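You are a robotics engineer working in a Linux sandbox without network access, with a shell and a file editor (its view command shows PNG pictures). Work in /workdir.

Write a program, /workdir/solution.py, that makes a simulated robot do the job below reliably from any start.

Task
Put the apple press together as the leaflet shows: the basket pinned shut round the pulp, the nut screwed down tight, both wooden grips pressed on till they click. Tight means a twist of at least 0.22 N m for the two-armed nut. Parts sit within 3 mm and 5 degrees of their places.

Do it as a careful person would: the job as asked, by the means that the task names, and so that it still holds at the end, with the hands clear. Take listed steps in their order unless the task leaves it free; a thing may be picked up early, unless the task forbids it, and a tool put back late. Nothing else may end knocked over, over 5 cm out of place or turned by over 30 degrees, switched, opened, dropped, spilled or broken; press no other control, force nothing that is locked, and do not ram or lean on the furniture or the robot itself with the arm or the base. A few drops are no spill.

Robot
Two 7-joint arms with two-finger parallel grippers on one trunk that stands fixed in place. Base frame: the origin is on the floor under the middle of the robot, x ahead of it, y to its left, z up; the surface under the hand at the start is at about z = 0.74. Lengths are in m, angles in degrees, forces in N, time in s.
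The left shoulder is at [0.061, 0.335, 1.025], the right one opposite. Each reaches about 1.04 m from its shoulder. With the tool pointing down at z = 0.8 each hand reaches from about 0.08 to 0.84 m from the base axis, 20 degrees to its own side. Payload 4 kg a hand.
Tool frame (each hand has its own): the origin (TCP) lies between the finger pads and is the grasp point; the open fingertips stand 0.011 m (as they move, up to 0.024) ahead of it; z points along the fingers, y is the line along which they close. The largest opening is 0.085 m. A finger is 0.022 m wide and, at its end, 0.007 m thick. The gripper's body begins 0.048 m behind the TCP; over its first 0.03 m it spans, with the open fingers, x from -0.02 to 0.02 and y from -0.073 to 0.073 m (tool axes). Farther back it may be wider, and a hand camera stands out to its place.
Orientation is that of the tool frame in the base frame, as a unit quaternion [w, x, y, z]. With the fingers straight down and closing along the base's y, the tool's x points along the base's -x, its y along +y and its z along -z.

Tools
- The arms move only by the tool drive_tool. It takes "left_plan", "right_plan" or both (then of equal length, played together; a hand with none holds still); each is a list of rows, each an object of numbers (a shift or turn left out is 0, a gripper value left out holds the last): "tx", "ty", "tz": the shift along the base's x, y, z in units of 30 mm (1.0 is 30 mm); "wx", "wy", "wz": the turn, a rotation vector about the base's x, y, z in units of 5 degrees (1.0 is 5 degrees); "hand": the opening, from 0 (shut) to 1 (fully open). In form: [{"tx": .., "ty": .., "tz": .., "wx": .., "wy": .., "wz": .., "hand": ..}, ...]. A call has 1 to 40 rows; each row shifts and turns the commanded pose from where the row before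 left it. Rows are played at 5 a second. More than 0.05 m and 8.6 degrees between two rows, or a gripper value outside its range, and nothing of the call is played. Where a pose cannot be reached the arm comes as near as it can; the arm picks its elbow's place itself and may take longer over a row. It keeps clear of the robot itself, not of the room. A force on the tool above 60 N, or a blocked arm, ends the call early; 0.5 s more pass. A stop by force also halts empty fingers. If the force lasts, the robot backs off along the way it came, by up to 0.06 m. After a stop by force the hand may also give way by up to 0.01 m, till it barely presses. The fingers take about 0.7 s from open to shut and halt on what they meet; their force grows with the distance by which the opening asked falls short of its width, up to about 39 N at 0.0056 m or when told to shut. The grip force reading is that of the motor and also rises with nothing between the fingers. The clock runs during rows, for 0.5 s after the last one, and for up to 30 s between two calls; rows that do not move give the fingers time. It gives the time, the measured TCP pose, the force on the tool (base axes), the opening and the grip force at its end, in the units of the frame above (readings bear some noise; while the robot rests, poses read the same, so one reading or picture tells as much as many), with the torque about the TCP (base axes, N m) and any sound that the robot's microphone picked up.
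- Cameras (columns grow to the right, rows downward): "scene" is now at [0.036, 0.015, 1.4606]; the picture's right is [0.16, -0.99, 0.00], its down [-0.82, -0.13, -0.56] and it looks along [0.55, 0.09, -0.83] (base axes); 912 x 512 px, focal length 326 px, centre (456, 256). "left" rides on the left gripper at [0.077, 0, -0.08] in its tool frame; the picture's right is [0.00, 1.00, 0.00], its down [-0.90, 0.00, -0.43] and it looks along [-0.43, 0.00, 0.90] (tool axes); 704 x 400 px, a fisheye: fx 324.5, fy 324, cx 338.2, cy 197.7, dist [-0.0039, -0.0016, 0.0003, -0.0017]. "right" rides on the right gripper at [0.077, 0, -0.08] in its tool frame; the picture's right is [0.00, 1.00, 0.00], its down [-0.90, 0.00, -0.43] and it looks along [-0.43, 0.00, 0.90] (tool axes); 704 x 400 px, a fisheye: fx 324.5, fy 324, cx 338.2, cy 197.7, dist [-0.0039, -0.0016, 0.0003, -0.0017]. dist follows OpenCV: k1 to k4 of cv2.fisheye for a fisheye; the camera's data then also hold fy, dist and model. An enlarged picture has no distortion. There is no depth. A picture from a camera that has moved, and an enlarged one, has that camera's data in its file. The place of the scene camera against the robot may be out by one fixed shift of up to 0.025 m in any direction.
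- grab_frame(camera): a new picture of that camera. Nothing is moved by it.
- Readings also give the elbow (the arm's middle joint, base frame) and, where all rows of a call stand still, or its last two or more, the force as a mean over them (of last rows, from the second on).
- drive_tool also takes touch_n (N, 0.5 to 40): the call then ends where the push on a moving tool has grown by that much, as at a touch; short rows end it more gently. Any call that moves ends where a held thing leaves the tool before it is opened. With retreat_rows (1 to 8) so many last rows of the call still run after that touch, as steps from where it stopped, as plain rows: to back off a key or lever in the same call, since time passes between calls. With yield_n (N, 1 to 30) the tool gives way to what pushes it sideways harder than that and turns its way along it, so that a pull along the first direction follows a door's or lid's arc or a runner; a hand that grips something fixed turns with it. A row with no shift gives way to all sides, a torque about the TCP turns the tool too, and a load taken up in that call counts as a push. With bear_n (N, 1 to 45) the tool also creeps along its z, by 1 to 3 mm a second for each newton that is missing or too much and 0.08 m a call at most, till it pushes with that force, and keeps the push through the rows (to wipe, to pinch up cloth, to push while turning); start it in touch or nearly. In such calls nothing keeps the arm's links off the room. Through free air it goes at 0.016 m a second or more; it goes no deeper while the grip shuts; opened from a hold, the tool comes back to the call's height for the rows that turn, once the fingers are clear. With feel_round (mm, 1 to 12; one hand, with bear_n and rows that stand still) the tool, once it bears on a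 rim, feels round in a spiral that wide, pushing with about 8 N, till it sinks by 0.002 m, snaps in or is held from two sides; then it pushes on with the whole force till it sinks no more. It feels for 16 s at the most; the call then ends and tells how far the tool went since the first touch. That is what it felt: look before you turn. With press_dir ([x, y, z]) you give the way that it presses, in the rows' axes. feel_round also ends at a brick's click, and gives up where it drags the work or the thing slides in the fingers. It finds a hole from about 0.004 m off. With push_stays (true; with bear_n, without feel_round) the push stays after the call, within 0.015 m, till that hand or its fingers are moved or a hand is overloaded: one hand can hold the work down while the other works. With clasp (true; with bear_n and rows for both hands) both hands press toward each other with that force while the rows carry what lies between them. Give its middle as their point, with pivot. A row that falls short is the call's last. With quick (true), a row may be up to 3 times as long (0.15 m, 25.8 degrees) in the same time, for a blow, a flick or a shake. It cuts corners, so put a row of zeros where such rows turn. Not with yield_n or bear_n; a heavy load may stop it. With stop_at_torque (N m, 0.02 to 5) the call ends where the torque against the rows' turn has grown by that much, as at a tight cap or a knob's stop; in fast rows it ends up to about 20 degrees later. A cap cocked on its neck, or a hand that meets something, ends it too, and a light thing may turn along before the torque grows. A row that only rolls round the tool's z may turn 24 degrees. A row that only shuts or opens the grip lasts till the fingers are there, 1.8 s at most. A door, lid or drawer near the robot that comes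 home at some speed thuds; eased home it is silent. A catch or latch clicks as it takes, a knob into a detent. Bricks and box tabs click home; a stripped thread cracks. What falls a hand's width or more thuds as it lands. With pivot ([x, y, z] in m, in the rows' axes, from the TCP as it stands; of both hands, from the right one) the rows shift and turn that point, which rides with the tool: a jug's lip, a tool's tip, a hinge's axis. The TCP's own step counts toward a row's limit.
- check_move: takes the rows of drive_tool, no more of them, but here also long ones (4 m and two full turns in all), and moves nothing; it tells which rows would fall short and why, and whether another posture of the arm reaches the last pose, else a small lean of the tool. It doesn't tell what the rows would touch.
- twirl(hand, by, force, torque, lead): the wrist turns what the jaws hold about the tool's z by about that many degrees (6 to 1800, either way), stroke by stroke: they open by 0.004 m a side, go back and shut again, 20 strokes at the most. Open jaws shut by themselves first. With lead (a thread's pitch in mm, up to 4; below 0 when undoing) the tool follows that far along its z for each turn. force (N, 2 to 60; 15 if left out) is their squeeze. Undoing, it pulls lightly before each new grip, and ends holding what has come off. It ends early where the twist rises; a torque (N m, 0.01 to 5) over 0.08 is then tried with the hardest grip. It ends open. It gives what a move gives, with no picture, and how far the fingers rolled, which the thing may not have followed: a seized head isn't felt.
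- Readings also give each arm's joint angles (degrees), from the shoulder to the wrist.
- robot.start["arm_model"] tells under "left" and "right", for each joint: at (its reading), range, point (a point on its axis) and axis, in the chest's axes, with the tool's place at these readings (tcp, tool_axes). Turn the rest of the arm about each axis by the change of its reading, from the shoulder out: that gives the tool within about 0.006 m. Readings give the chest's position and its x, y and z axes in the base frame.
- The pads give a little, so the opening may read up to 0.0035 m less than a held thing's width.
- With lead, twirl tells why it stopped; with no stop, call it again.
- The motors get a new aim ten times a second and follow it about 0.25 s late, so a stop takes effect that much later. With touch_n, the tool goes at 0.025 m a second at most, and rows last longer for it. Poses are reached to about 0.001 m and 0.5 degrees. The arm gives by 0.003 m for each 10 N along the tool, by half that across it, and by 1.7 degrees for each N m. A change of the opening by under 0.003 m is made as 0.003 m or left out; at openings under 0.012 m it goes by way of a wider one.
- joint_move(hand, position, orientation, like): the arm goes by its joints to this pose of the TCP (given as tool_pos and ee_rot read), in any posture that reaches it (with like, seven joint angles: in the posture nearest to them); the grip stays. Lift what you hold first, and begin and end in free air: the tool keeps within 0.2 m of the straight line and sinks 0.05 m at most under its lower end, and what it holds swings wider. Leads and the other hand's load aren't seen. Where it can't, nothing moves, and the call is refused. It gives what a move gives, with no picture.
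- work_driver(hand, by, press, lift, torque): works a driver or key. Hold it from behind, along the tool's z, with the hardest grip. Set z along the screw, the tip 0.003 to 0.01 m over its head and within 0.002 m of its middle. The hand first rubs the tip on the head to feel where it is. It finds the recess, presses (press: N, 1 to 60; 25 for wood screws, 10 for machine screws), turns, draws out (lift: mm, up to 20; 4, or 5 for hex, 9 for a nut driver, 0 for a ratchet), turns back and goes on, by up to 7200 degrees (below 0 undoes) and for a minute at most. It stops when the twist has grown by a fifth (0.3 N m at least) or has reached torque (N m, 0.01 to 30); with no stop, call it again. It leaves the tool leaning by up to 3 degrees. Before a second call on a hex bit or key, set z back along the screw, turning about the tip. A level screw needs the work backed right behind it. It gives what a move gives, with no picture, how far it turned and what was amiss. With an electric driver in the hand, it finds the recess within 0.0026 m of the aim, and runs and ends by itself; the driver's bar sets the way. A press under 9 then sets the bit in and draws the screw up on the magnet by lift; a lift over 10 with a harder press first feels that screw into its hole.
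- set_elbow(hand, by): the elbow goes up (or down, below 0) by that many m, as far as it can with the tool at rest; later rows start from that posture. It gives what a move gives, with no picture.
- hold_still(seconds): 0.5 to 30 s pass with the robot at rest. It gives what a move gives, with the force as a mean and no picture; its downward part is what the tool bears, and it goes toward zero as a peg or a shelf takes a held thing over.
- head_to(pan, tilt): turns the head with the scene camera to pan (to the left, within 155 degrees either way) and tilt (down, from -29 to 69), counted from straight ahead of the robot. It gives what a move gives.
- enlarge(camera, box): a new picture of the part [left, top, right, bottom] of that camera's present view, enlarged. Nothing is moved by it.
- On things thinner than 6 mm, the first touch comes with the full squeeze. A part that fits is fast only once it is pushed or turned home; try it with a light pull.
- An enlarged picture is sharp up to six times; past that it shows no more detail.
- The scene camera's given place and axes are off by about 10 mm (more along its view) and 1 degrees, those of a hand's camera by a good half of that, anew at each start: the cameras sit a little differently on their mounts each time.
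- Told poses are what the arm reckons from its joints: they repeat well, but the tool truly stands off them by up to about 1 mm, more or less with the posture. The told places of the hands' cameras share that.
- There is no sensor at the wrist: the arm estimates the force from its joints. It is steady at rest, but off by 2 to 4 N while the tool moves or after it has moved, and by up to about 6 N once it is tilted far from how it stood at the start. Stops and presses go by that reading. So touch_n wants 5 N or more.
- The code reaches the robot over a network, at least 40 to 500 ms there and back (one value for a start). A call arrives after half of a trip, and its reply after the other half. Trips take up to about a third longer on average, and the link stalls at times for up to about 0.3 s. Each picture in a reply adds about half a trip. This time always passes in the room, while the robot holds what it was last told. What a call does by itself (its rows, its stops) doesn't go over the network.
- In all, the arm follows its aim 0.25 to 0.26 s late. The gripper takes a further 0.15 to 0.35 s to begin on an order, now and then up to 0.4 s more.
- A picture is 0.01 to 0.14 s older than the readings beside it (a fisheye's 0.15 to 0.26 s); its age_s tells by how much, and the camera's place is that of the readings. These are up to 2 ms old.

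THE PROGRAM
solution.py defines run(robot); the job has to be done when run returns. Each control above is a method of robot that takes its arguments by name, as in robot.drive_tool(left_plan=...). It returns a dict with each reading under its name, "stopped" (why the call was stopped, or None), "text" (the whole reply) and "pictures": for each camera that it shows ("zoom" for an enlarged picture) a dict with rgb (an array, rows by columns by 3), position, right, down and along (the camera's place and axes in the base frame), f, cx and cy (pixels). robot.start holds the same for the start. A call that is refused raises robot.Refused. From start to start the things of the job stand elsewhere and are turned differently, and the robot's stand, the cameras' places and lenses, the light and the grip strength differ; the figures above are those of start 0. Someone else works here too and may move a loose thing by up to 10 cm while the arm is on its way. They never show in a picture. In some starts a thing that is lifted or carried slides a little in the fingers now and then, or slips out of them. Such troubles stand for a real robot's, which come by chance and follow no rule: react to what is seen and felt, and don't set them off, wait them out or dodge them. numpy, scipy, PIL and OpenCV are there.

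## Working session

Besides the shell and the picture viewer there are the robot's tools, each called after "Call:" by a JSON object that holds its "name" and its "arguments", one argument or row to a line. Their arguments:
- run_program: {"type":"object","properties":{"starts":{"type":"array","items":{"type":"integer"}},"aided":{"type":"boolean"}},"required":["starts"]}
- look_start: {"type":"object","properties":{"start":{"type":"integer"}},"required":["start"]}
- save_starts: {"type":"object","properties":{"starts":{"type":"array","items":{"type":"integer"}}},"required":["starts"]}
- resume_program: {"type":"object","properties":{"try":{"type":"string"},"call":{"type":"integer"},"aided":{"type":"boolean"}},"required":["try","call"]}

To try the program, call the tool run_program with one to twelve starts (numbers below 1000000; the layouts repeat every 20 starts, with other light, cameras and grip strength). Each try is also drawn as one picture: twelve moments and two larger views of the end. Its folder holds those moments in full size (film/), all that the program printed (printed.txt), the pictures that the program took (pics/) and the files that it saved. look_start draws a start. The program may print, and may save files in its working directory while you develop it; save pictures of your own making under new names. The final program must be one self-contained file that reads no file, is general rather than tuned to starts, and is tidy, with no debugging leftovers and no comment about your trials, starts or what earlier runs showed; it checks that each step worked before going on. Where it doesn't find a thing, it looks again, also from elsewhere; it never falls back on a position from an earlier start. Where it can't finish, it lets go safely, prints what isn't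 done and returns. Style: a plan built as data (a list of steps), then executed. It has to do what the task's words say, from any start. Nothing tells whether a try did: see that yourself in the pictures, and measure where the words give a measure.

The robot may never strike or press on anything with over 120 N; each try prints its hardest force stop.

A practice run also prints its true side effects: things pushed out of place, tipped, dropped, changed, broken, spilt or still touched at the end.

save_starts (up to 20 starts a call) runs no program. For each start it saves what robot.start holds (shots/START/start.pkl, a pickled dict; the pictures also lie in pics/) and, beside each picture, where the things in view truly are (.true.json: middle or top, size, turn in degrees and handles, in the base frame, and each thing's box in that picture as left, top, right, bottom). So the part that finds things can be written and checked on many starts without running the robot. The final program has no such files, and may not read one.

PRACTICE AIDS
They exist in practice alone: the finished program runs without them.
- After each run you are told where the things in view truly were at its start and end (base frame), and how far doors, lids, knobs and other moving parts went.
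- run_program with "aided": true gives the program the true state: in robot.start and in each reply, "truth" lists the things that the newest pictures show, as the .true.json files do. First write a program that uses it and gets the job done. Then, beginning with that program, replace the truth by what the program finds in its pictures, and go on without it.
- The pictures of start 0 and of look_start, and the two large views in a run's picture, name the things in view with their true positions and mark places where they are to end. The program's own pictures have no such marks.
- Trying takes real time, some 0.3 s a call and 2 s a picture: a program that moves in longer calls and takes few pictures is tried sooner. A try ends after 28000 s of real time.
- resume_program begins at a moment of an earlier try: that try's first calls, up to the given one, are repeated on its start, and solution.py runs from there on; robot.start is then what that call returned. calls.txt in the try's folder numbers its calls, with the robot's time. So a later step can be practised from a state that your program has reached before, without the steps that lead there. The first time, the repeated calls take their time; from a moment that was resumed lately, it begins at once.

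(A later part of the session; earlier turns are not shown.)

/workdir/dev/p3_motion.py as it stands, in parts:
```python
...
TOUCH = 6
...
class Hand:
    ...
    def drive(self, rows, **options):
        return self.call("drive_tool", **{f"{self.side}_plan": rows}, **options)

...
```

View /workdir/runs/011_start1/film.png

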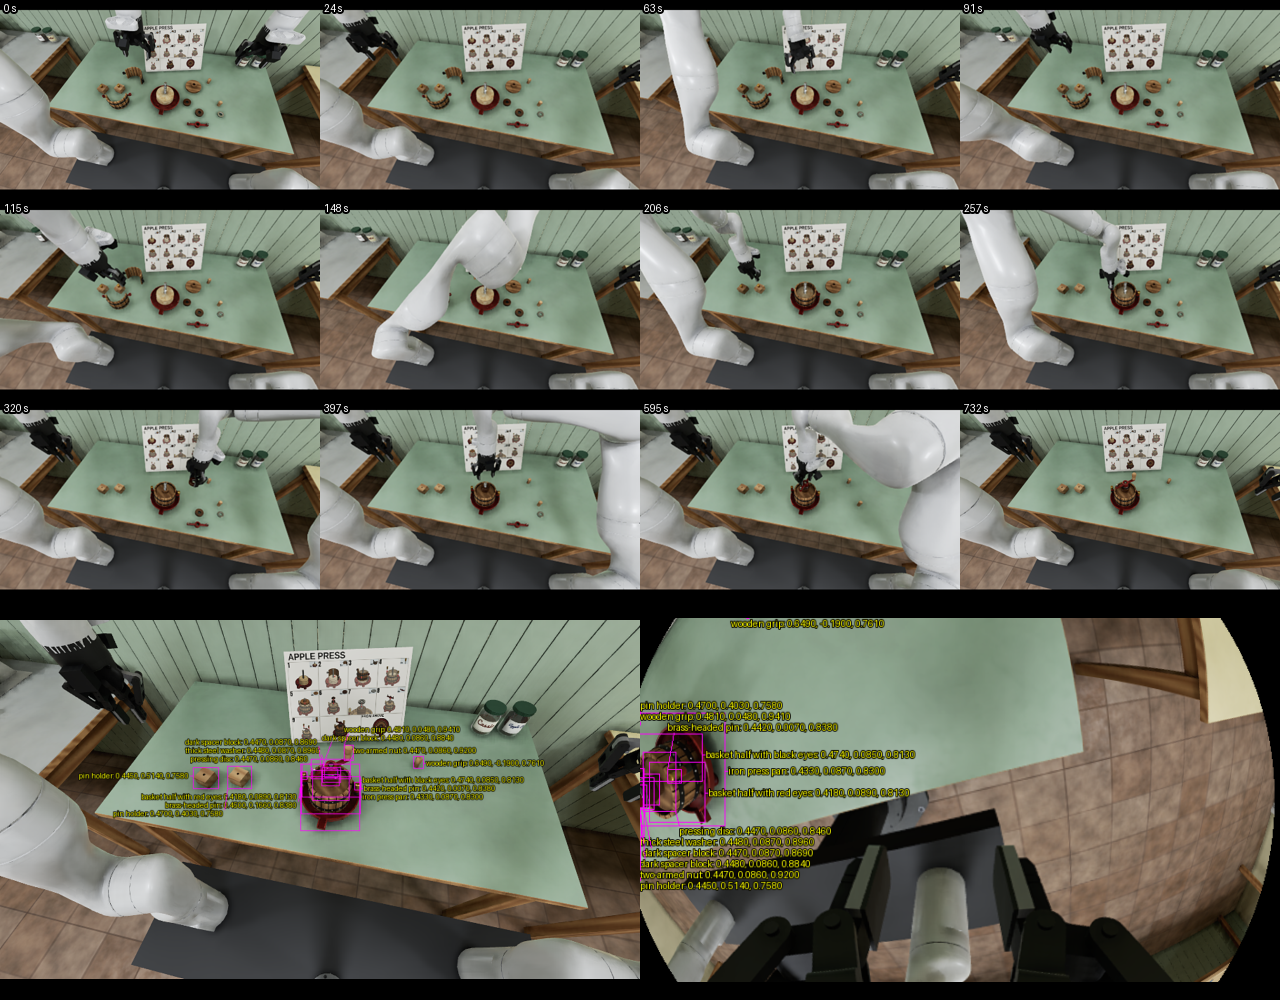

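```bash
cd /workdir; grep -v "^ *[0-9.]*     #[0-9]* drive.*j7 [-0-9.]*  *$" runs/011_start1/log.txt | cut -c1-230 | head -150
```

```text
   0.0 STEP find the pan 0
  11.2   fit #4 PAN q 0.53 [441.6  85.2 740. ] yaw 176.1 tilt 0.0 d [-0.8 -0.4 -0. ] | true-err [-4.5 -1.4 -0. ] yaw -1.9 truetilt 0
  11.2 confirm pan 0.24 0.53
  11.2   fit #5 PAN q 0.23 [387.2 -61.4 740. ] yaw 41.4 tilt 0.0 d [1.2 3.6 0. ] | true-err [ -58.9 -147.9    0. ] yaw -136.6 truetilt 0
  11.2 confirm pan 0.18 0.23
  20.8   fit #11 PAN q 0.28 [390.1 -39.5 740. ] yaw 102.5 tilt 0.0 d [ 0.7  0.1 -0. ] | true-err [ -56.  -126.1   -0. ] yaw -75.5 truetilt 0
  20.8 confirm pan 0.14 0.28
  32.2   fit #17 PAN q 0.47 [447.5  81.3 740. ] yaw 179.7 tilt 0.0 d [0.9 1.1 0. ] | true-err [ 1.4 -5.3  0. ] yaw 1.7 truetilt 0
  32.2 confirm pan 0.48 0.47
  32.2 STEP calibrate right 0
  51.3   fit #26 PAN q 0.81 [446.2  87.5 740.1] yaw 177.9 tilt 0.0 d [-1.2  6.2  0.1] | true-err [0.2 0.9 0.1] yaw -0.1 truetilt 0
  51.3 mount right 0.81 [ 2.69 -0.91  4.97] [ 0.23 -0.06  0.55]
  51.3 STEP calibrate left 0
  74.3   fit #35 PAN q 0.79 [445.4  87.4 740.4] yaw 178.1 tilt 0.0 d [-0.9 -0.1  0.3] | true-err [-0.7  0.8  0.4] yaw 0.1 truetilt 0
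  74.3 mount left 0.79 [ 0.04 -1.7  17.88] [ 0.24 -0.   -0.62]
  74.3 STEP find the parts 0
  78.1   fit #38 LEAFLET q 0.28 [389.9 529.7 740. ] yaw -0.8 tilt 0.0 d [-3.1  2.7  0. ] 
  78.1 confirm leaflet 0.14 0.28
  78.1   fit #39 LEAFLET q 0.25 [388.4 222.9 740. ] yaw 6.0 tilt 0.0 d [-2.6 -5.1 -0. ] 
  78.1 confirm leaflet 0.18 0.25
  78.1   fit #40 LEAFLET q 0.07 [542.5 428.3 740. ] yaw 39.8 tilt 0.0 d [-1.5  2.3 -0. ] 
  78.1 confirm leaflet 0.16 0.07
  78.1   fit #41 BLACK_HALF q 0.83 [558.8 329.6 739.8] yaw -15.9 tilt 0.0 d [-0.4 -1.6 -0.2] | true-err [-0.3 -0.2 -0.2] yaw 0.1 truetilt 0
  78.1 confirm black-eyed half 0.94 0.83
  78.1   fit #42 RED_HALF q 0.75 [385.  375.5 739.7] yaw -164.0 tilt 0.0 d [-0.6 -0.5 -0.3] | true-err [-0.9  0.8 -0.3] yaw -0.0 truetilt 0
  78.1 confirm red-eyed half 0.76 0.75
  78.1   fit #43 DISC q 0.10 [592.2 360.3 740. ] yaw -0.0 tilt 0.0 d [-1.3 -2.2 -0. ] | true-err [  1.2 447.3  -0. ] yaw 90.0 truetilt 0
  78.1 confirm disc 0.14 0.1
  78.1   fit #44 DISC q 0.22 [592.  295.9 740. ] yaw 5.2 tilt 0.0 d [-2.  -0.6 -0. ] | true-err [  1.  382.9  -0. ] yaw 95.2 truetilt 0
  78.1 confirm disc 0.31 0.22
  78.1   fit #45 DISC q 0.11 [353.6 441.3 740. ] yaw -0.5 tilt 0.0 d [-1.9 -1.7  0. ] | true-err [-237.4  528.3    0. ] yaw 89.5 truetilt 0
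  78.1 confirm disc 0.07 0.11
  78.1   fit #46 HOLDER q 1.00 [469.  403.3 739.8] yaw 74.4 tilt 0.0 d [ 0.2  2.1 -0.2] | true-err [-1.   0.3 -0.2] yaw 179.4 truetilt 0
  78.1 confirm first holder 0.82 1.0
  78.1   fit #47 HOLDER q 1.00 [444.3 514.6 739.7] yaw 75.3 tilt 0.0 d [-0.5  1.4 -0.3] | true-err [-0.7  0.6 -0.3] yaw -179.7 truetilt 0
  78.1 confirm second holder 0.92 1.0
  78.1   fit #48 PIN q 0.98 [469.  403.2 744. ] yaw -0.1 tilt 0.0 d [-0.5  1.2  0. ] | true-err [-1.   0.2  0. ] yaw 104.9 truetilt 0
  78.1 confirm first pin 0.42 0.98
  78.1   fit #49 PIN q 0.97 [444.3 514.6 744. ] yaw -0.4 tilt 0.0 d [ 0.8 -1.6 -0. ] | true-err [-0.7  0.6 -0. ] yaw 104.6 truetilt 0
  78.1 confirm second pin 0.37 0.97
  78.1   fit #50 NUT q 0.07 [349.8 446.3 740. ] yaw 0.1 tilt 0.0 d [ 1.9 -1.4 -0. ] | true-err [ 35.8 574.3  -0. ] yaw 82.1 truetilt 0
  78.1 confirm nut 0.09 0.07
  78.1   fit #51 NUT q 0.06 [393.1 296.6 740. ] yaw -1.2 tilt 0.0 d [ 0.8  4.6 -0. ] | true-err [ 79.1 424.6  -0. ] yaw 80.8 truetilt 0
  78.1 confirm nut 0.08 0.06
  78.1   fit #52 SPACER q 0.33 [608.6 275.4 740. ] yaw -8.6 tilt 0.0 d [-0.9  3.5 -0. ] | true-err [154.6 331.4  -0. ] yaw 72.4 truetilt 0
  78.1 confirm first spacer 0.19 0.33
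  78.1   fit #53 SPACER q 0.24 [565.3 254.5 740. ] yaw -1.4 tilt 0.0 d [-0.4  2.4 -0. ] | true-err [111.3 310.5  -0. ] yaw 79.6 truetilt 0
  78.1 confirm first spacer 0.18 0.24
  78.1   fit #54 SPACER q 0.35 [607.7 273.9 740. ] yaw -6.9 tilt 0.0 d [-1.8  2.  -0. ] | true-err [153.7 329.9  -0. ] yaw 74.1 truetilt 0
  78.1 confirm second spacer 0.13 0.35
  78.1   fit #55 SPACER q 0.21 [565.5 254.5 740. ] yaw -0.4 tilt 0.0 d [-0.2  2.4 -0. ] | true-err [111.5 310.5  -0. ] yaw 80.6 truetilt 0
  78.1 confirm second spacer 0.17 0.21
  78.1   fit #56 WASHER q 0.04 [320.7 299.8 740. ] yaw -0.1 tilt 0.0 d [ 0.7  1.  -0. ] | true-err [-90.3 562.8  -0. ] yaw 120.9 truetilt 0
  78.1 confirm washer 0.06 0.04
  78.1   fit #57 WASHER q 0.04 [298.3 312.9 740. ] yaw 0.5 tilt 0.0 d [ 4.8  3.7 -0. ] | true-err [-112.7  575.9   -0. ] yaw 121.5 truetilt 0
  78.1 confirm washer 0.07 0.04
  78.1   fit #58 WASHER q 0.04 [333.1 279.2 740. ] yaw 1.1 tilt 0.0 d [ 2.4  1.9 -0. ] | true-err [-77.9 542.2  -0. ] yaw 122.1 truetilt 0
  78.1 confirm washer 0.08 0.04
  97.4   fit #62 LEAFLET q 0.17 [439.6 -50.7 740. ] yaw 16.4 tilt 0.0 d [1.6 4.3 0. ] 
  97.4 confirm leaflet 0.22 0.17
  97.4   fit #63 LEAFLET q 0.21 [ 343.7 -299.1  740. ] yaw -26.4 tilt 0.0 d [-1.3 13.9 -0. ] 
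  97.4 confirm leaflet 0.16 0.21
  97.4   fit #64 LEAFLET q 0.20 [ 585.7 -372.9  740. ] yaw 35.6 tilt 0.0 d [1.7 2.1 0. ] 
  97.4 confirm leaflet 0.19 0.2
  97.4   fit #65 DISC q 0.21 [458.4 -54.9 740. ] yaw -3.4 tilt 0.0 d [-0.6 -2.4 -0. ] | true-err [-132.6   32.1   -0. ] yaw 86.6 truetilt 0
  97.4 confirm disc 0.04 0.21
  97.4   fit #66 DISC q 0.95 [591.5 -87.1 739.9] yaw -5.2 tilt 0.0 d [-4.5 -2.1 -0.1] | true-err [ 0.5 -0.1 -0.1] yaw 84.8 truetilt 0
  97.4 confirm disc 0.81 0.95
  97.4   fit #67 NUT q 0.75 [ 314.2 -126.3  740. ] yaw 97.8 tilt 0.0 d [-2.   1.2 -0. ] | true-err [ 0.2  1.7 -0. ] yaw 179.8 truetilt 0
  97.4 confirm nut 0.26 0.75
  97.4   fit #68 NUT q 0.24 [400.8  31.1 740. ] yaw 169.0 tilt 0.0 d [-1.5  0.2 -0. ] | true-err [ 86.8 159.1  -0. ] yaw -109.0 truetilt 0
  97.4 confirm nut 0.07 0.24
  97.4   fit #69 NUT q 0.29 [424.6   9.1 740. ] yaw 145.0 tilt 0.0 d [-0.2 -0.2  0. ] | true-err [110.6 137.1   0. ] yaw -133.0 truetilt 0
  97.4 confirm nut 0.14 0.29
  97.4   fit #70 SPACER q 0.95 [454.5 -55.3 740.1] yaw -3.8 tilt 0.0 d [-0.6 -1.6  0.1] | true-err [0.5 0.7 0.1] yaw 77.2 truetilt 0
  97.4 confirm first spacer 0.64 0.95
  97.4   fit #71 SPACER q 0.98 [ 395.8 -134.2  740.1] yaw -0.5 tilt 0.0 d [2.2 2.  0.1] | true-err [-0.2  1.8  0.1] yaw 77.5 truetilt 0
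  97.4 confirm second spacer 0.38 0.98
  97.4   fit #72 WASHER q 0.91 [ 410.2 -261.5  739.9] yaw -0.8 tilt 0.0 d [-0.3 -0.2 -0.1] | true-err [-0.8  1.5 -0.1] yaw 120.2 truetilt 0
  97.4 confirm washer 0.84 0.91
  97.4   fit #73 GRIP q 0.85 [ 475.8 -253.6  739.9] yaw 0.3 tilt 0.0 d [-0.3  1.1 -0.1] | true-err [-0.2  1.4 -0.1] yaw 65.3 truetilt 0
  97.4 confirm first grip 0.95 0.85
  97.4   fit #74 GRIP q 0.80 [ 648.5 -189.6  739.9] yaw 0.2 tilt 0.0 d [ 0.8 -0.3 -0.1] | true-err [-0.5  0.4 -0.1] yaw 107.2 truetilt 0
  97.4 confirm second grip 1.0 0.8
 109.4   fit #78 LEAFLET q 0.63 [813.6  79.6 739.9] yaw 14.0 tilt 0.0 d [-2.4  5.6 -0.1] | true-err [  2.6 -13.4  -0.1] yaw 0.0 truetilt 0
 109.4 confirm leaflet 0.45 0.63
 109.4   fit #79 NUT q 0.13 [468.3  -8.7 740. ] yaw 172.5 tilt 0.0 d [-0.9  0.5 -0. ] | true-err [154.3 119.3  -0. ] yaw -105.5 truetilt 0
 109.4 confirm nut 0.15 0.13
 109.4   fit #80 NUT q 0.00 [779.7 -48.5 740. ] yaw 120.0 tilt 0.0 d [0. 0. 0.] | true-err [465.7  79.5   0. ] yaw -158.0 truetilt 0
 109.4 confirm nut 0.11 0
 109.4   fit #81 NUT q 0.08 [476.2 176.4 740. ] yaw 2.5 tilt 0.0 d [-0.2 -2.2 -0. ] | true-err [162.2 304.4  -0. ] yaw 84.5 truetilt 0
 109.4 confirm nut 0.11 0.08
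 115.3   fit #84 NUT q 0.10 [356.2  99.3 740. ] yaw 48.0 tilt 0.0 d [ 1.7 -1.  -0. ] | true-err [ 42.2 227.3  -0. ] yaw 130.0 truetilt 0
 115.3 confirm nut 0.14 0.1
 115.3   fit #85 NUT q 0.11 [353.1  57.4 740. ] yaw 131.0 tilt 0.0 d [ 3.1  1.8 -0. ] | true-err [ 39.1 185.4  -0. ] yaw -147.0 truetilt 0
 115.3 confirm nut 0.08 0.11
 115.3   fit #86 NUT q 0.28 [545.2 127.7 740. ] yaw 152.0 tilt 0.0 d [ 0.2 -0.5  0. ] | true-err [231.2 255.7   0. ] yaw -126.0 truetilt 0
 115.3 confirm nut 0.2 0.28
 115.3   fit #87 NUT q 0.08 [407.4 301.3 740. ] yaw 146.2 tilt 0.0 d [-0.8 -0.3  0. ] | true-err [ 93.4 429.3   0. ] yaw -131.8 truetilt 0
 115.3 confirm nut 0.13 0.08
 115.3   fit #88 NUT q 0.17 [447.1 170.5 740. ] yaw 24.2 tilt 0.0 d [ 0.8 -1.8 -0. ] | true-err [133.1 298.5  -0. ] yaw 106.2 truetilt 0
 115.3 confirm nut 0.07 0.17
 124.6   fit #92 NUT q 0.78 [ 312.9 -127.2  739.9] yaw 96.8 tilt 0.0 d [-1.1  0.8 -0.1] | true-err [-1.1  0.8 -0.1] yaw 178.8 truetilt 0
 124.6 confirm nut 0.75 0.78
 124.6 STEP black half 0
 134.5   fit #96 BLACK_HALF q 0.93 [558.7 330.4 739.7] yaw -16.0 tilt 0.0 d [-0.1  0.8 -0.1] | true-err [-0.4  0.7 -0.3] yaw -0.0 truetilt 0
 134.5 confirm black-eyed half 0.69 0.93
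 139.3     #98 drive l [612.9 306.7 829.1] yaw -105.9 lean 25.1 F [-1.0, -0.2, 1.8] w 0.0289 j7 -70.7 {'touch_n': 6} 
 142.6   fit #101 BLACK_HALF q 0.89 [557.5 334.8 776.3] yaw -16.5 tilt 2.0 d [ 0.8  5.1 -2.5] | true-err [0.3 1.6 5.3] yaw 0.5 truetilt 3
 142.6   fit #101 BLACK_HALF q 0.82 [558.1 334.  774.3] yaw -17.2 tilt 1.5 d [1.4 4.3 0.5] | true-err [0.9 0.8 3.3] yaw -0.2 truetilt 3
 142.6   fit #101 BLACK_HALF q 0.74 [558.1 334.  774.2] yaw -17.2 tilt 1.5 d [1.4 4.3 5.4] | true-err [0.9 0.8 3.2] yaw -0.2 truetilt 3
 142.6 hold black-eyed half [np.float32(0.89), np.float32(0.82), np.float32(0.74)]
 149.2   fit #105 PAN q 0.75 [445.3  87.  740.4] yaw 178.2 tilt 0.0 d [-0.1 -0.3  0. ] | true-err [-0.8  0.5  0.4] yaw 0.2 truetilt 0
 149.2   fit #106 BLACK_HALF q 0.94 [444.1  87.  849. ] yaw -2.2 tilt 0.6 d [-0.2  0.1 -0.2] | true-err [-1.  1.  3.] yaw -0.2 truetilt 2
 149.2   fit #106 BLACK_HALF q 0.88 [443.3  87.2 849.1] yaw -2.3 tilt 1.2 d [-0.9  0.3  4.8] | true-err [-1.7  1.2  3.1] yaw -0.3 truetilt 2
 149.2   fit #106 BLACK_HALF q 0.63 [444.1  87.  842.7] yaw -1.9 tilt 0.6 d [-0.2  0.1  3.5] | true-err [-1.   1.  -3.3] yaw 0.1 truetilt 2
 149.2 hold black-eyed half [np.float32(0.94), np.float32(0.88), np.float32(0.63)]
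 156.9     #108 drive l [504.7  77.  872.9] yaw -90.9 lean 23.1 F [-0.5, 0.4, -0.7] w 0.0092 j7 -104.5 {'touch_n': 6} ["stopped in row 26 (left hand): the force on the tool changed by as much as was asked; the commanded pose now l
 156.9 rest black-eyed half 8.877852766796202
 156.9   fit #109 BLACK_HALF q 0.92 [445.   86.7 778.8] yaw -1.7 tilt 0.0 d [-0.3  0.2 -0.2] | true-err [-1.1  0.7  1.8] yaw 0.3 truetilt 1
 156.9   fit #109 BLACK_HALF q 0.89 [444.5  87.  778.5] yaw -1.8 tilt 0.4 d [-0.8  0.4  4.5] | true-err [-1.5  1.   1.5] yaw 0.2 truetilt 1
 156.9   fit #109 BLACK_HALF q 0.70 [444.8  85.8 777.4] yaw -2.3 tilt 0.7 d [-0.4 -0.7  8.4] | true-err [-1.2 -0.1  0.4] yaw -0.3 truetilt 1
 156.9 hold black-eyed half [np.float32(0.92), np.float32(0.89), np.float32(0.7)]
 162.0   fit #113 PAN q 0.71 [445.1  86.9 740.4] yaw 178.0 tilt 0.0 d [-0.2 -0.1  0. ] | true-err [-1.   0.4  0.4] yaw 0.0 truetilt 0
 162.0   fit #113 BLACK_HALF q 0.44 [448.1  87.5 769.7] yaw -2.2 tilt 1.4 d [ 2.   0.6 -0.7] | true-err [-2.9  1.5 -0.3] yaw -0.2 truetilt 9
 162.0 sits black-eyed half 0.44 [ 1.97  0.65 -0.67] 1.3994034821726793 -0.2553696943698696
 162.0 STEP red half 0
 170.2   fit #116 RED_HALF q 0.93 [386.4 374.7 739.8] yaw -164.0 tilt 0.0 d [ 1.3 -0.8  0. ] | true-err [ 0.4 -0.  -0.2] yaw 0.0 truetilt 0
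 170.2 confirm red-eyed half 0.57 0.93
 174.9     #118 drive l [325.5 362.6 830. ] yaw 105.8 lean 25.0 F [-0.6, 1.3, 2.7] w 0.0296 j7 151.0 {'touch_n': 6} 
 178.2   fit #121 RED_HALF q 0.88 [385.8 374.2 780.5] yaw -163.6 tilt 1.6 d [0.6 0.2 0.7] | true-err [2.  0.  1.5] yaw -0.6 truetilt 1
 178.2   fit #121 RED_HALF q 0.90 [386.  374.1 780.2] yaw -163.5 tilt 1.8 d [0.9 0.1 5.4] | true-err [ 2.3 -0.1  1.2] yaw -0.5 truetilt 1
 178.2   fit #121 RED_HALF q 0.67 [385.4 374.4 774.9] yaw -163.5 tilt 0.6 d [0.2 0.4 5.1] | true-err [ 1.6  0.2 -4.1] yaw -0.5 truetilt 1
 178.2 hold red-eyed half [np.float32(0.88), np.float32(0.9), np.float32(0.67)]
 185.4   fit #125 PAN q 0.73 [445.3  86.6 740.4] yaw 177.8 tilt 0.0 d [ 0.2 -0.3  0. ] | true-err [-0.8  0.1  0.4] yaw -0.2 truetilt 0
 185.4   fit #126 RED_HALF q 0.89 [442.7  86.3 875.8] yaw 178.0 tilt 0.4 d [-0.6  0.1 -0. ] | true-err [-0.3  0.3  0.8] yaw 0.0 truetilt 1
 185.4   fit #126 RED_HALF q 0.87 [443.1  86.  875.2] yaw 178.1 tilt 0.8 d [-0.2 -0.2  4.5] | true-err [ 0.1 -0.   0.2] yaw 0.1 truetilt 1
 185.4   fit #126 RED_HALF q 0.68 [442.6  86.3 869.7] yaw 178.2 tilt 0.9 d [-0.6  0.1  3.9] | true-err [-0.3  0.3 -5.3] yaw 0.2 truetilt 1
 185.4 hold red-eyed half [np.float32(0.89), np.float32(0.87), np.float32(0.68)]
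 195.3     #128 drive l [385.4  93.6 867.7] yaw 87.8 lean 24.4 F [0.1, 2.5, -1.3] w 0.0096 j7 95.7 {'touch_n': 6} ["stopped in row 36 (left hand): the force on the tool changed by as much as was asked; the commanded pose now lies 
 195.3 rest red-eyed half 6.4188280241208595
 195.3   fit #129 RED_HALF q 0.89 [444.9  85.8 778.1] yaw 178.2 tilt 0.7 d [ 0.3 -0.1  0.8] | true-err [-0.1 -0.2  1.1] yaw 0.2 truetilt 1
 195.3   fit #129 RED_HALF q 0.85 [443.5  87.2 776.7] yaw 177.9 tilt 0.9 d [-1.1  1.3  4.3] | true-err [-1.5  1.2 -0.3] yaw -0.1 truetilt 1
 195.3   fit #129 RED_HALF q 0.65 [444.1  86.6 771.1] yaw 178.2 tilt 0.3 d [-0.5  0.6  3.8] | true-err [-0.9  0.5 -5.9] yaw 0.2 truetilt 1
 195.3 hold red-eyed half [np.float32(0.89), np.float32(0.85), np.float32(0.65)]
 200.5   fit #133 PAN q 0.93 [445.3  86.4 740.4] yaw 177.9 tilt 0.0 d [-0.  -0.3  0. ] | true-err [-0.8 -0.2  0.4] yaw -0.1 truetilt 0
 200.5   fit #133 RED_HALF q 0.90 [446.8  84.7 770.4] yaw 178.0 tilt 1.1 d [ 2.5 -1.7  0. ] | true-err [ 0.8 -0.4  0.4] yaw -0.0 truetilt 0
 200.5 sits red-eyed half 0.9 [-2.55  1.64  0.02] 1.1323667430595001 0.0952879642454423
 200.5 STEP pin 0
 205.8   fit #136 PIN q 1.00 [469.6 403.8 744. ] yaw -1.6 tilt 0.0 d [1.8 0.6 0. ] | true-err [-0.4  0.8  0. ] yaw 103.4 truetilt 0
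```

```bash
cd /workdir; cat > dev/lg.sh <<'EOF'
# lg.sh RUN [width]: log without plain moves
grep -v "^ *[0-9.]*     #[0-9]* drive.*j7 [-0-9.]*  *$" /workdir/runs/$(printf %03d $1)_*/log.txt | sed 's/np.float32//g; s/the force on the tool changed by as much as was asked.*/TOUCH/; s/stopped in row//; s/true-err/E/; s/truetilt/tt/' | cut -c1-${2:-200}
EOF
sh dev/lg.sh 11 | tail -n +151 | awk '!/ fit /|| !seen[$3]++'
```

```text
 205.8 confirm first pin 0.38 1.0
 210.5     #138 drive l [469.1 404.  804.3] yaw 163.4 lean 0.3 F [-0.1, 1.1, 1.6] w 0.0348 j7 36.7 {'touch_n': 6} 
 214.0   fit #141 PIN q 0.91 [470.7 404.5 784.8] yaw -1.7 tilt 0.6 d [ 1.8  0.9 -0. ] | E [0.7 0.5 0.8] yaw 103.3 tt 0
 214.0 hold first pin [(0.91), (0.94), (0.56)]
 221.6   fit #145 PAN q 0.75 [445.6  87.3 740.4] yaw 177.7 tilt 0.0 d [0.3 0.9 0. ] | E [-0.5  0.7  0.4] yaw -0.3 tt 0
 221.6   fit #146 PIN q 0.92 [439.1   6.8 862.5] yaw -76.8 tilt 0.4 d [-1.2  0.1  0.6] | E [-0.9 -0.2  1.5] yaw 104.2 tt 1
 221.6 hold first pin [(0.92), (0.52), (0.52)]
 228.1     #148 drive l [442.2   7.4 870.8] yaw 87.6 lean 1.0 F [0.4, 1.2, 1.3] w 0.0148 j7 45.9 {'touch_n': 6} [" 20 (left hand): TOUCH
 228.1 rest first pin 0.48138541362696685
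 228.1   fit #149 PIN q 0.90 [441.4   8.  811.8] yaw -77.2 tilt 0.9 d [ 0.   1.5 -0. ] | E [-0.6  1.   0.8] yaw 103.8 tt 1
 228.1 hold first pin [(0.9), (0.57), (0.56)]
 233.5   fit #153 PAN q 0.97 [445.4  87.5 740.4] yaw 178.0 tilt 0.0 d [-0.1  0.2  0. ] | E [-0.7  1.   0.4] yaw -0.0 tt 0
 233.5 sits first pin 0.96 [ 0.05 -0.98  0.18] 0.4351480215253262 -0.017062638857265666
 233.5 STEP pin 0
 239.0   fit #156 PIN q 1.00 [444.6 514.4 744. ] yaw 0.2 tilt 0.0 d [ 1.5 -1.4  0. ] | E [-0.4  0.4  0. ] yaw 105.2 tt 0
 239.0 confirm second pin 0.35 1.0
 243.7     #158 drive l [444.6 513.9 804.1] yaw 165.1 lean 0.3 F [-1.5, -0.1, 3.3] w 0.0356 j7 49.4 {'touch_n': 6} 
 246.9   fit #161 PIN q 0.89 [446.3 515.2 784.6] yaw 0.0 tilt 0.6 d [ 1.5  0.6 -0.4] | E [1.3 0.2 0.6] yaw 105.0 tt 0
 246.9 hold second pin [(0.89), (0.89), (0.55)]
 250.7   fit #163 PAN q 0.90 [445.8  87.3 740.4] yaw 178.2 tilt 0.0 d [ 0.3 -0.2  0. ] | E [-0.3  0.8  0.4] yaw 0.2 tt 0
 250.7   fit #164 PIN q 0.90 [446.9 166.7 863.2] yaw -62.0 tilt 0.3 d [-1.   0.6  0.9] | E [-0.1 -0.3  1.2] yaw 105.0 tt 1
 250.7 hold second pin [(0.9), (0.61), (0.48)]
 257.4     #166 drive l [448.4 166.1 870.9] yaw 102.9 lean 0.8 F [-1.2, 1.9, 1.0] w 0.0148 j7 48.7 {'touch_n': 6} [" 20 (left hand): TOUCH
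 257.4 rest second pin 0.47483043636054045
 257.4   fit #167 PIN q 0.88 [448.  167.5 811.6] yaw -61.9 tilt 1.3 d [-0.5  0.9 -0.3] | E [-1.   1.5  0.6] yaw 105.1 tt 1
 257.4 hold second pin [(0.88), (0.86), (0.65)]
 262.4   fit #171 PAN q 0.93 [445.2  87.1 740.4] yaw 178.2 tilt 0.0 d [-0.5 -0.2  0. ] | E [-0.9  0.5  0.4] yaw 0.2 tt 0
 262.4 sits second pin 0.92 [ 0.59  1.4  -0.19] 0.6053115957428009 0.13989940521083852
 262.4 STEP disc 0
 272.0   fit #175 DISC q 0.95 [590.5 -86.5 740.1] yaw -5.7 tilt 0.0 d [1.4 0.6 0.1] | E [-0.5  0.5  0.1] yaw 84.3 tt 0
 272.0 confirm disc 0.71 0.95
 276.7     #177 drive r [584.5 -89.8 780.7] yaw -155.3 lean 25.0 F [0.2, 1.7, -0.6] w 0.0605 j7 -63.5 {'touch_n': 6} 
 280.5   fit #180 DISC q 0.98 [590.6 -85.5 781.4] yaw -5.2 tilt 0.4 d [ 0.3  1.4 -0.7] | E [-0.4  1.5  1.4] yaw 84.8 tt 0
 280.5 hold disc [(0.98), (0.98), (0.98)]
 286.1   fit #183 PAN q 0.98 [446.4  87.9 740.4] yaw 178.1 tilt 0.0 d [1.2 0.8 0. ] | E [0.3 1.3 0.4] yaw 0.1 tt 0
 286.1   fit #184 DISC q 0.98 [444.7  87.4 942. ] yaw -46.4 tilt 0.7 d [-0.6  0.2 -0.3] | E [-0.3  1.4  1. ] yaw 84.6 tt 0
 286.1 hold disc [(0.98), (0.98), (0.98)]
 296.7     #186 drive r [439.9  88.2 871.1] yaw 163.4 lean 25.3 F [0.3, 0.9, 2.4] w 0.0393 j7 -111.7 {'touch_n': 6} [" 40 (right hand): TOUCH
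 296.7 rest disc 0.33803914058472273
 296.7   fit #187 DISC q 0.99 [446.3  88.2 829.5] yaw -46.4 tilt 1.2 d [-0.6  0.4 -1.3] | E [-0.7  2.2 -0.5] yaw 84.6 tt 0
 296.7 hold disc [(0.99), (0.99), (0.99)]
 301.8   fit #191 PAN q 0.88 [446.3  87.7 740.4] yaw 177.7 tilt 0.0 d [-0.1 -0.2  0. ] | E [0.2 1.2 0.4] yaw -0.3 tt 0
 301.8 sits disc 0.98 [ 0.5   0.23 -3.08] 0.2422717068314812 0.22848013928623057
 301.8 STEP spacer 0
 308.9   fit #195 SPACER q 0.96 [454.1 -55.2 740.5] yaw -4.1 tilt 0.0 d [-1.9 -1.4  0.4] | E [0.1 0.8 0.5] yaw 76.9 tt 0
 308.9 confirm first spacer 0.33 0.96
 313.6     #197 drive r [454.7 -55.  763.4] yaw 116.0 lean 0.2 F [-0.5, 0.7, 1.5] w 0.0705 j7 -119.5 {'touch_n': 6} 
 317.4   fit #200 SPACER q 0.96 [455.  -54.3 780.7] yaw -3.9 tilt 0.3 d [ 0.7  0.5 -0.4] | E [0.  1.7 0.7] yaw 76.1 tt 0
 317.4 hold first spacer [(0.96), (0.96), (0.58)]
 323.9   fit #203 PAN q 0.78 [446.   87.4 740.4] yaw 177.9 tilt 0.0 d [-0.3 -0.3  0. ] | E [-0.1  0.8  0.4] yaw -0.1 tt 0
 323.9   fit #204 SPACER q 0.96 [447.7  90.  942.6] yaw 102.6 tilt 0.1 d [0.8 1.3 0.1] | E [-0.3  1.   0.6] yaw 76.6 tt 0
 323.9 hold first spacer [(0.96), (0.96), (0.52)]
 332.8     #206 drive r [446.4  86.8 885.6] yaw -137.5 lean 0.3 F [-0.1, 1.0, 1.7] w 0.0484 j7 -30.8 {'touch_n': 6} [" 31 (right hand): TOUCH
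 332.8 rest first spacer 0.34665664120248074
 332.8   fit #207 SPACER q 0.94 [446.9  88.6 862.5] yaw 102.6 tilt 0.1 d [ 0.3 -0.1 -0.2] | E [-0.1  1.6  0.5] yaw 76.6 tt 0
 332.8 hold first spacer [(0.94), (0.94), (0.58)]
 337.8   fit #211 PAN q 0.92 [446.2  87.7 740.4] yaw 177.8 tilt 0.0 d [0.2 0.4 0. ] | E [0.1 1.2 0.4] yaw -0.2 tt 0
 337.8 sits first spacer 0.83 [ 0.59 -1.15 -0.19] 0.711388606402835 -0.10519219899301911
 337.8 STEP spacer 0
 342.4   fit #214 SPACER q 0.97 [ 395.4 -134.5  740.3] yaw -1.5 tilt 0.0 d [1.1 1.2 0.2] | E [-0.6  1.5  0.3] yaw 76.5 tt 0
 342.4 confirm second spacer 0.28 0.97
 345.8   fit #217 SPACER q 0.99 [ 395.5 -134.5  740.1] yaw -1.1 tilt 0.0 d [-1.9 -0.3  0.1] | E [-0.5  1.5  0.1] yaw 76.9 tt 0
 345.8 confirm second spacer 0.9 0.99
 350.3   fit #220 SPACER q 0.96 [ 395.6 -134.5  740.4] yaw -2.0 tilt 0.0 d [1.6 1.5 0.3] | E [-0.4  1.5  0.4] yaw 76.0 tt 0
 350.3 confirm second spacer 0.27 0.96
 353.5   fit #223 SPACER q 0.98 [ 395.6 -134.9  740.1] yaw 0.4 tilt 0.0 d [-1.3 -0.4  0.1] | E [-0.4  1.1  0.1] yaw 78.4 tt 0
 353.5 confirm second spacer 0.9 0.98
 357.8   fit #226 SPACER q 0.96 [ 395.5 -134.9  740.3] yaw -1.7 tilt 0.0 d [ 2.9 -1.5  0.2] | E [-0.5  1.1  0.3] yaw 76.3 tt 0
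 357.8 confirm second spacer 0.3 0.96
 360.7   fit #229 SPACER q 0.99 [ 395.6 -134.7  740.1] yaw -0.5 tilt 0.0 d [-1.6  0.2  0.1] | E [-0.4  1.3  0.1] yaw 77.5 tt 0
 360.7 confirm second spacer 0.91 0.99
 364.8   fit #232 SPACER q 0.95 [ 395.6 -134.5  740.4] yaw -0.8 tilt 0.0 d [ 3.  -1.3  0.2] | E [-0.4  1.5  0.4] yaw 77.2 tt 0
 364.8 confirm second spacer 0.28 0.95
 364.8 TROUBLE the second spacer doesn't stay put
 364.8 STEP spacer 1
 367.7   fit #235 SPACER q 0.98 [ 395.5 -134.4  740.1] yaw -0.2 tilt 0.0 d [-1.6  0.3  0.1] | E [-0.5  1.6  0.1] yaw 77.8 tt 0
 367.7 confirm second spacer 0.91 0.98
 372.0   fit #238 SPACER q 0.96 [ 395.6 -134.4  740.3] yaw -0.9 tilt 0.0 d [ 3.1 -1.5  0.3] | E [-0.4  1.6  0.3] yaw 77.1 tt 0
 372.0 confirm second spacer 0.3 0.96
 376.8     #240 drive r [ 396.8 -135.7  763.3] yaw -150.6 lean 0.2 F [1.1, 1.9, 0.9] w 0.0705 j7 -39.4 {'touch_n': 6} 
 380.6   fit #243 SPACER q 0.94 [ 396.1 -135.3  780. ] yaw -1.0 tilt 0.2 d [-0.7  0.9 -0.4] | E [0.1 1.7 1. ] yaw 76.0 tt 0
 380.6 hold second spacer [(0.94), (0.94), (0.45)]
 385.9   fit #246 PAN q 0.76 [446.2  87.6 740.4] yaw 177.7 tilt 0.0 d [ 0.  -0.1  0. ] | E [0.1 1.1 0.4] yaw -0.3 tt 0
 385.9   fit #247 SPACER q 0.97 [446.9  86.2 942.6] yaw -2.2 tilt 0.3 d [-0.2 -0.4  0.1] | E [-0.1  1.2  0.6] yaw 76.8 tt 0
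 385.9 hold second spacer [(0.97), (0.97), (0.58)]
 393.5     #249 drive r [448.2  86.3 900.6] yaw -152.2 lean 0.4 F [-0.7, 1.1, 1.2] w 0.0484 j7 -39.5 {'touch_n': 6} [" 25 (right hand): TOUCH
 393.5 rest second spacer 0.3366888540530244
 393.5   fit #250 SPACER q 0.93 [447.3  87.2 877.6] yaw -2.0 tilt 0.1 d [ 0.1  0.6 -0.1] | E [0.3 1.2 0.6] yaw 77.0 tt 0
 393.5 hold second spacer [(0.93), (0.94), (0.63)]
 398.9   fit #254 PAN q 0.91 [446.5  87.5 740.4] yaw 177.7 tilt 0.0 d [ 0.3 -0.1  0. ] | E [0.4 1.  0.4] yaw -0.3 tt 0
 398.9 sits second spacer 0.8 [ 1.11 -0.61  0.19] 0.9749606750065365 -0.02637578178787611
 398.9 STEP washer 0
 404.1   fit #257 WASHER q 0.96 [ 410.7 -261.4  739.9] yaw 0.5 tilt 0.0 d [ 0.5  1.3 -0.1] | E [-0.3  1.6 -0.1] yaw 121.5 tt 0
 404.1 confirm washer 0.66 0.96
 408.8     #259 drive r [ 409.9 -261.3  764. ] yaw -164.5 lean 0.2 F [0.2, 0.3, 1.5] w 0.0584 j7 -33.3 {'touch_n': 6} 
 412.4   fit #262 WASHER q 0.94 [ 410.6 -260.   779.2] yaw 0.7 tilt 0.2 d [-0.2  1.4 -0.7] | E [-0.4  1.   0.2] yaw 122.7 tt 0
 412.4 hold washer [(0.94), (0.95), (0.41)]
 418.4   fit #265 PAN q 0.75 [446.3  87.4 740.4] yaw 177.9 tilt 0.0 d [-0.2 -0.2  0. ] | E [0.2 0.8 0.4] yaw -0.1 tt 0
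 418.4   fit #266 WASHER q 0.95 [447.6  88.3 942.9] yaw 27.7 tilt 0.4 d [0.7 0.1 0.4] | E [-0.4  1.3 -0.1] yaw 122.7 tt 1
 418.4 hold washer [(0.95), (0.96), (0.52)]
 425.1     #268 drive r [446.8  86.9 916.2] yaw -137.5 lean 0.8 F [-0.6, 0.3, 1.4] w 0.0372 j7 -27.3 {'touch_n': 6} [" 20 (right hand): TOUCH
 425.1 rest washer -0.5409429311540315
 425.1   fit #269 WASHER q 0.92 [446.4  88.1 891.8] yaw 27.7 tilt 0.6 d [-0.4  0.  -0. ] | E [-0.6  1.1 -0.2] yaw 123.7 tt 0
 425.1 hold washer [(0.92), (0.93), (0.49)]
 430.2   fit #273 PAN q 0.93 [446.   87.7 740.4] yaw 177.7 tilt 0.0 d [-0.3  0.3  0. ] | E [-0.1  1.2  0.4] yaw -0.3 tt 0
 430.2 sits washer 0.99 [ 1.33 -0.11  1.26] 0.5859397166190484 -0.062026405853233234
 430.2 STEP nut 0
 434.6   fit #276 NUT q 0.82 [ 313.3 -127.7  739.7] yaw 97.3 tilt 0.0 d [-1.1  1.  -0.2] | E [-0.7  0.3 -0.3] yaw 179.3 tt 0
 434.6 confirm nut 0.73 0.82
 439.4     #278 drive r [ 313.4 -127.3  768.2] yaw -82.6 lean 0.3 F [0.2, 0.4, 0.2] w 0.0501 j7 -1.5 {'touch_n': 6} 
 443.2   fit #281 NUT q 0.82 [ 313.5 -128.5  779.1] yaw 97.2 tilt 0.3 d [-0.1 -1.  -1.1] | E [-0.5 -0.5  0.1] yaw 179.2 tt 0
 443.2 hold nut [(0.82), (0.81), (0.61)]
 449.8   fit #284 PAN q 0.73 [446.7  87.2 740.4] yaw 178.1 tilt 0.0 d [ 0.7 -0.5  0. ] | E [0.6 0.6 0.4] yaw 0.1 tt 0
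 449.8   fit #285 NUT q 0.83 [445.6  88.9 942.6] yaw -17.0 tilt 0.3 d [-0.4  0.8 -0.2] | E [-1.4  1.9 -0.4] yaw 180.0 tt 0
 449.8 hold nut [(0.83), (0.74), (0.59)]
 455.1     #287 drive r [447.1  86.  940.3] yaw 163.3 lean 0.3 F [-0.1, 0.7, -2.5] w 0.0304 j7 -78.8 {'touch_n': 6} [" 13 (right hand): TOUCH
 455.1 rest nut -0.8312562839005722
 455.1   fit #288 NUT q 0.83 [445.6  87.6 911.8] yaw -17.0 tilt 0.9 d [-0.2  0.2  0.2] | E [-1.4  1.6 -0.2] yaw -180.0 tt 0
 455.1 hold nut [(0.83), (0.8), (0.64)]
 460.3   fit #292 PAN q 0.89 [446.5  87.6 740.4] yaw 177.8 tilt 0.0 d [-0.2  0.4  0. ] | E [0.4 1.  0.4] yaw -0.2 tt 0
 460.3 sits nut 0.93 [ 0.04  0.03 -1.85] 1.5036715312651698 0.1897535355076009
 460.3 STEP screw 0
 469.2     #295 drive r [446.7  87.9 952. ] yaw -132.5 lean 0.1 F [0.2, 0.5, 0.5] w 0.046 j7 -20.1 {'touch_n': 6} 
 534.1     #296 twirl r [446.5  86.3 948.6] yaw 47.4 lean 0.1 F [-0.2, 0.3, -0.2] w 0.0476 j7 -167.5 {'by': 1800, 'force': 20, 'torque': 0.33, 'lead': 2} ['fingers rolled: 900.0', 'strokes: 6']
 594.8     #297 twirl r [446.9  86.7 944.5] yaw 46.9 lean 0.5 F [-0.1, 0.4, 0.2] w 0.0476 j7 -166.4 {'by': 1800, 'force': 20, 'torque': 0.33, 'lead': 2} ['fingers rolled: 720.0', 'strokes: 5']
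 659.1     #298 twirl r [446.6  86.4 942.5] yaw -157.2 lean 0.6 F [0.0, -0.3, 0.1] w 0.0472 j7 -27.1 {'by': 1800, 'force': 20, 'torque': 0.33, 'lead': 2} ['fingers rolled: 552.0', 'strokes: 6', 'stopp
 664.1   fit #302 PAN q 0.83 [446.2  87.2 740.4] yaw 177.2 tilt 0.0 d [-0.3 -0.4 -0. ] | E [0.1 0.7 0.4] yaw -0.8 tt 0
 664.1 STEP grip 0
 669.2   fit #305 GRIP q 0.84 [ 476.1 -253.3  739.6] yaw -1.8 tilt 0.0 d [ 1.8  1.8 -0.3] | E [ 0.1  1.7 -0.4] yaw 63.2 tt 0
 669.2 confirm first grip 0.91 0.84
 673.8     #307 drive r [ 475.4 -253.3  776.1] yaw -166.7 lean 0.2 F [0.3, 0.1, 0.8] w 0.0439 j7 2.1 {'touch_n': 6} 
 677.2   fit #310 GRIP q 0.92 [ 474.6 -252.5  778.6] yaw -1.1 tilt 1.2 d [-1.1  0.5 -1.5] | E [-1.4  0.5 -1.4] yaw 62.9 tt 1
 677.2 hold first grip [(0.92), (0.92), (0.49)]
 682.6   fit #313 PAN q 0.82 [446.4  87.8 740.4] yaw 176.9 tilt 0.0 d [ 0.3  0.6 -0. ] | E [0.3 1.3 0.4] yaw -1.1 tt 0
 682.6   fit #314 GRIP q 0.91 [480.8  47.7 957.8] yaw -2.8 tilt 0.1 d [ 0.2 -0.2  0.6] | E [-0.2  1.7 -0.2] yaw 63.2 tt 1
 682.6 hold first grip [(0.91), (0.72), (0.7)]
 688.1     #316 drive r [481.   47.7 957.8] yaw -170.0 lean 1.5 F [-0.7, 0.5, 1.2] w 0.0227 j7 -33.7 {'touch_n': 6} [" 14 (right hand): TOUCH
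 688.1 rest first grip 4.165569840081873
 690.3     #317 drive r [481.1  47.7 956.4] yaw -170.0 lean 1.9 F [-3.6, -3.0, 19.5] w 0.0224 j7 -33.8 {'bear_n': 19} ['heard: snap']
 695.2   fit #321 PAN q 0.91 [446.   87.6 740.4] yaw 177.2 tilt 0.0 d [-0.4 -0.2  0. ] | E [-0.1  1.   0.4] yaw -0.8 tt 0
 695.2 sits first grip 0.84 [0.17 0.37 0.56] 0.12229491811780185 0.07747297307683945
 695.2 STEP grip 0
 701.8   fit #325 GRIP q 0.84 [ 648.9 -188.1  739.7] yaw -2.6 tilt 0.0 d [-2.6  0.  -0.2] | E [-0.1  1.9 -0.3] yaw 104.4 tt 0
 701.8 confirm second grip 0.94 0.84
 706.4     #327 drive r [ 648.9 -187.9  764.1] yaw -167.4 lean 0.4 F [-0.1, 0.0, 0.8] w 0.0439 j7 -2.2 {'touch_n': 6} 
 707.8 TROUBLE the fingers met something on their way to the second grip
 707.8 STEP grip 1
 708.7   fit #330 GRIP q 0.87 [ 649.  -188.3  739.3] yaw -1.7 tilt 0.0 d [ 0.1 -0.3 -0.3] | E [-0.   1.7 -0.7] yaw 105.3 tt 0
 708.7 confirm second grip 0.95 0.87
 713.3     #332 drive r [ 649.5 -188.8  763.8] yaw -166.9 lean 0.4 F [0.3, -0.5, 1.3] w 0.0439 j7 -1.7 {'touch_n': 6} 
 714.7 TROUBLE the fingers met something on their way to the second grip
 714.7 STEP grip 2
 715.6   fit #335 GRIP q 0.87 [ 648.8 -188.3  739. ] yaw -1.6 tilt 0.0 d [-1.7  1.6 -0.3] | E [-0.2  1.7 -1. ] yaw 105.4 tt 0
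 715.6 confirm second grip 0.93 0.87
 720.3     #337 drive r [ 649.  -187.9  764.1] yaw -166.9 lean 0.4 F [-0.3, -0.6, 0.7] w 0.0439 j7 -1.8 {'touch_n': 6} 
 721.6 TROUBLE the fingers met something on their way to the second grip
 721.6 STEP grip 3
 722.6   fit #340 GRIP q 0.87 [ 648.6 -188.4  738.8] yaw -1.3 tilt 0.0 d [ 1.3  1.4 -0.2] | E [-0.4  1.6 -1.2] yaw 105.7 tt 0
 722.6 confirm second grip 0.93 0.87
 727.3     #342 drive r [ 649.  -188.   764.7] yaw -166.4 lean 0.4 F [-0.5, 2.4, -0.1] w 0.0439 j7 -1.3 {'touch_n': 6} 
 728.7 TROUBLE the fingers met something on their way to the second grip
```

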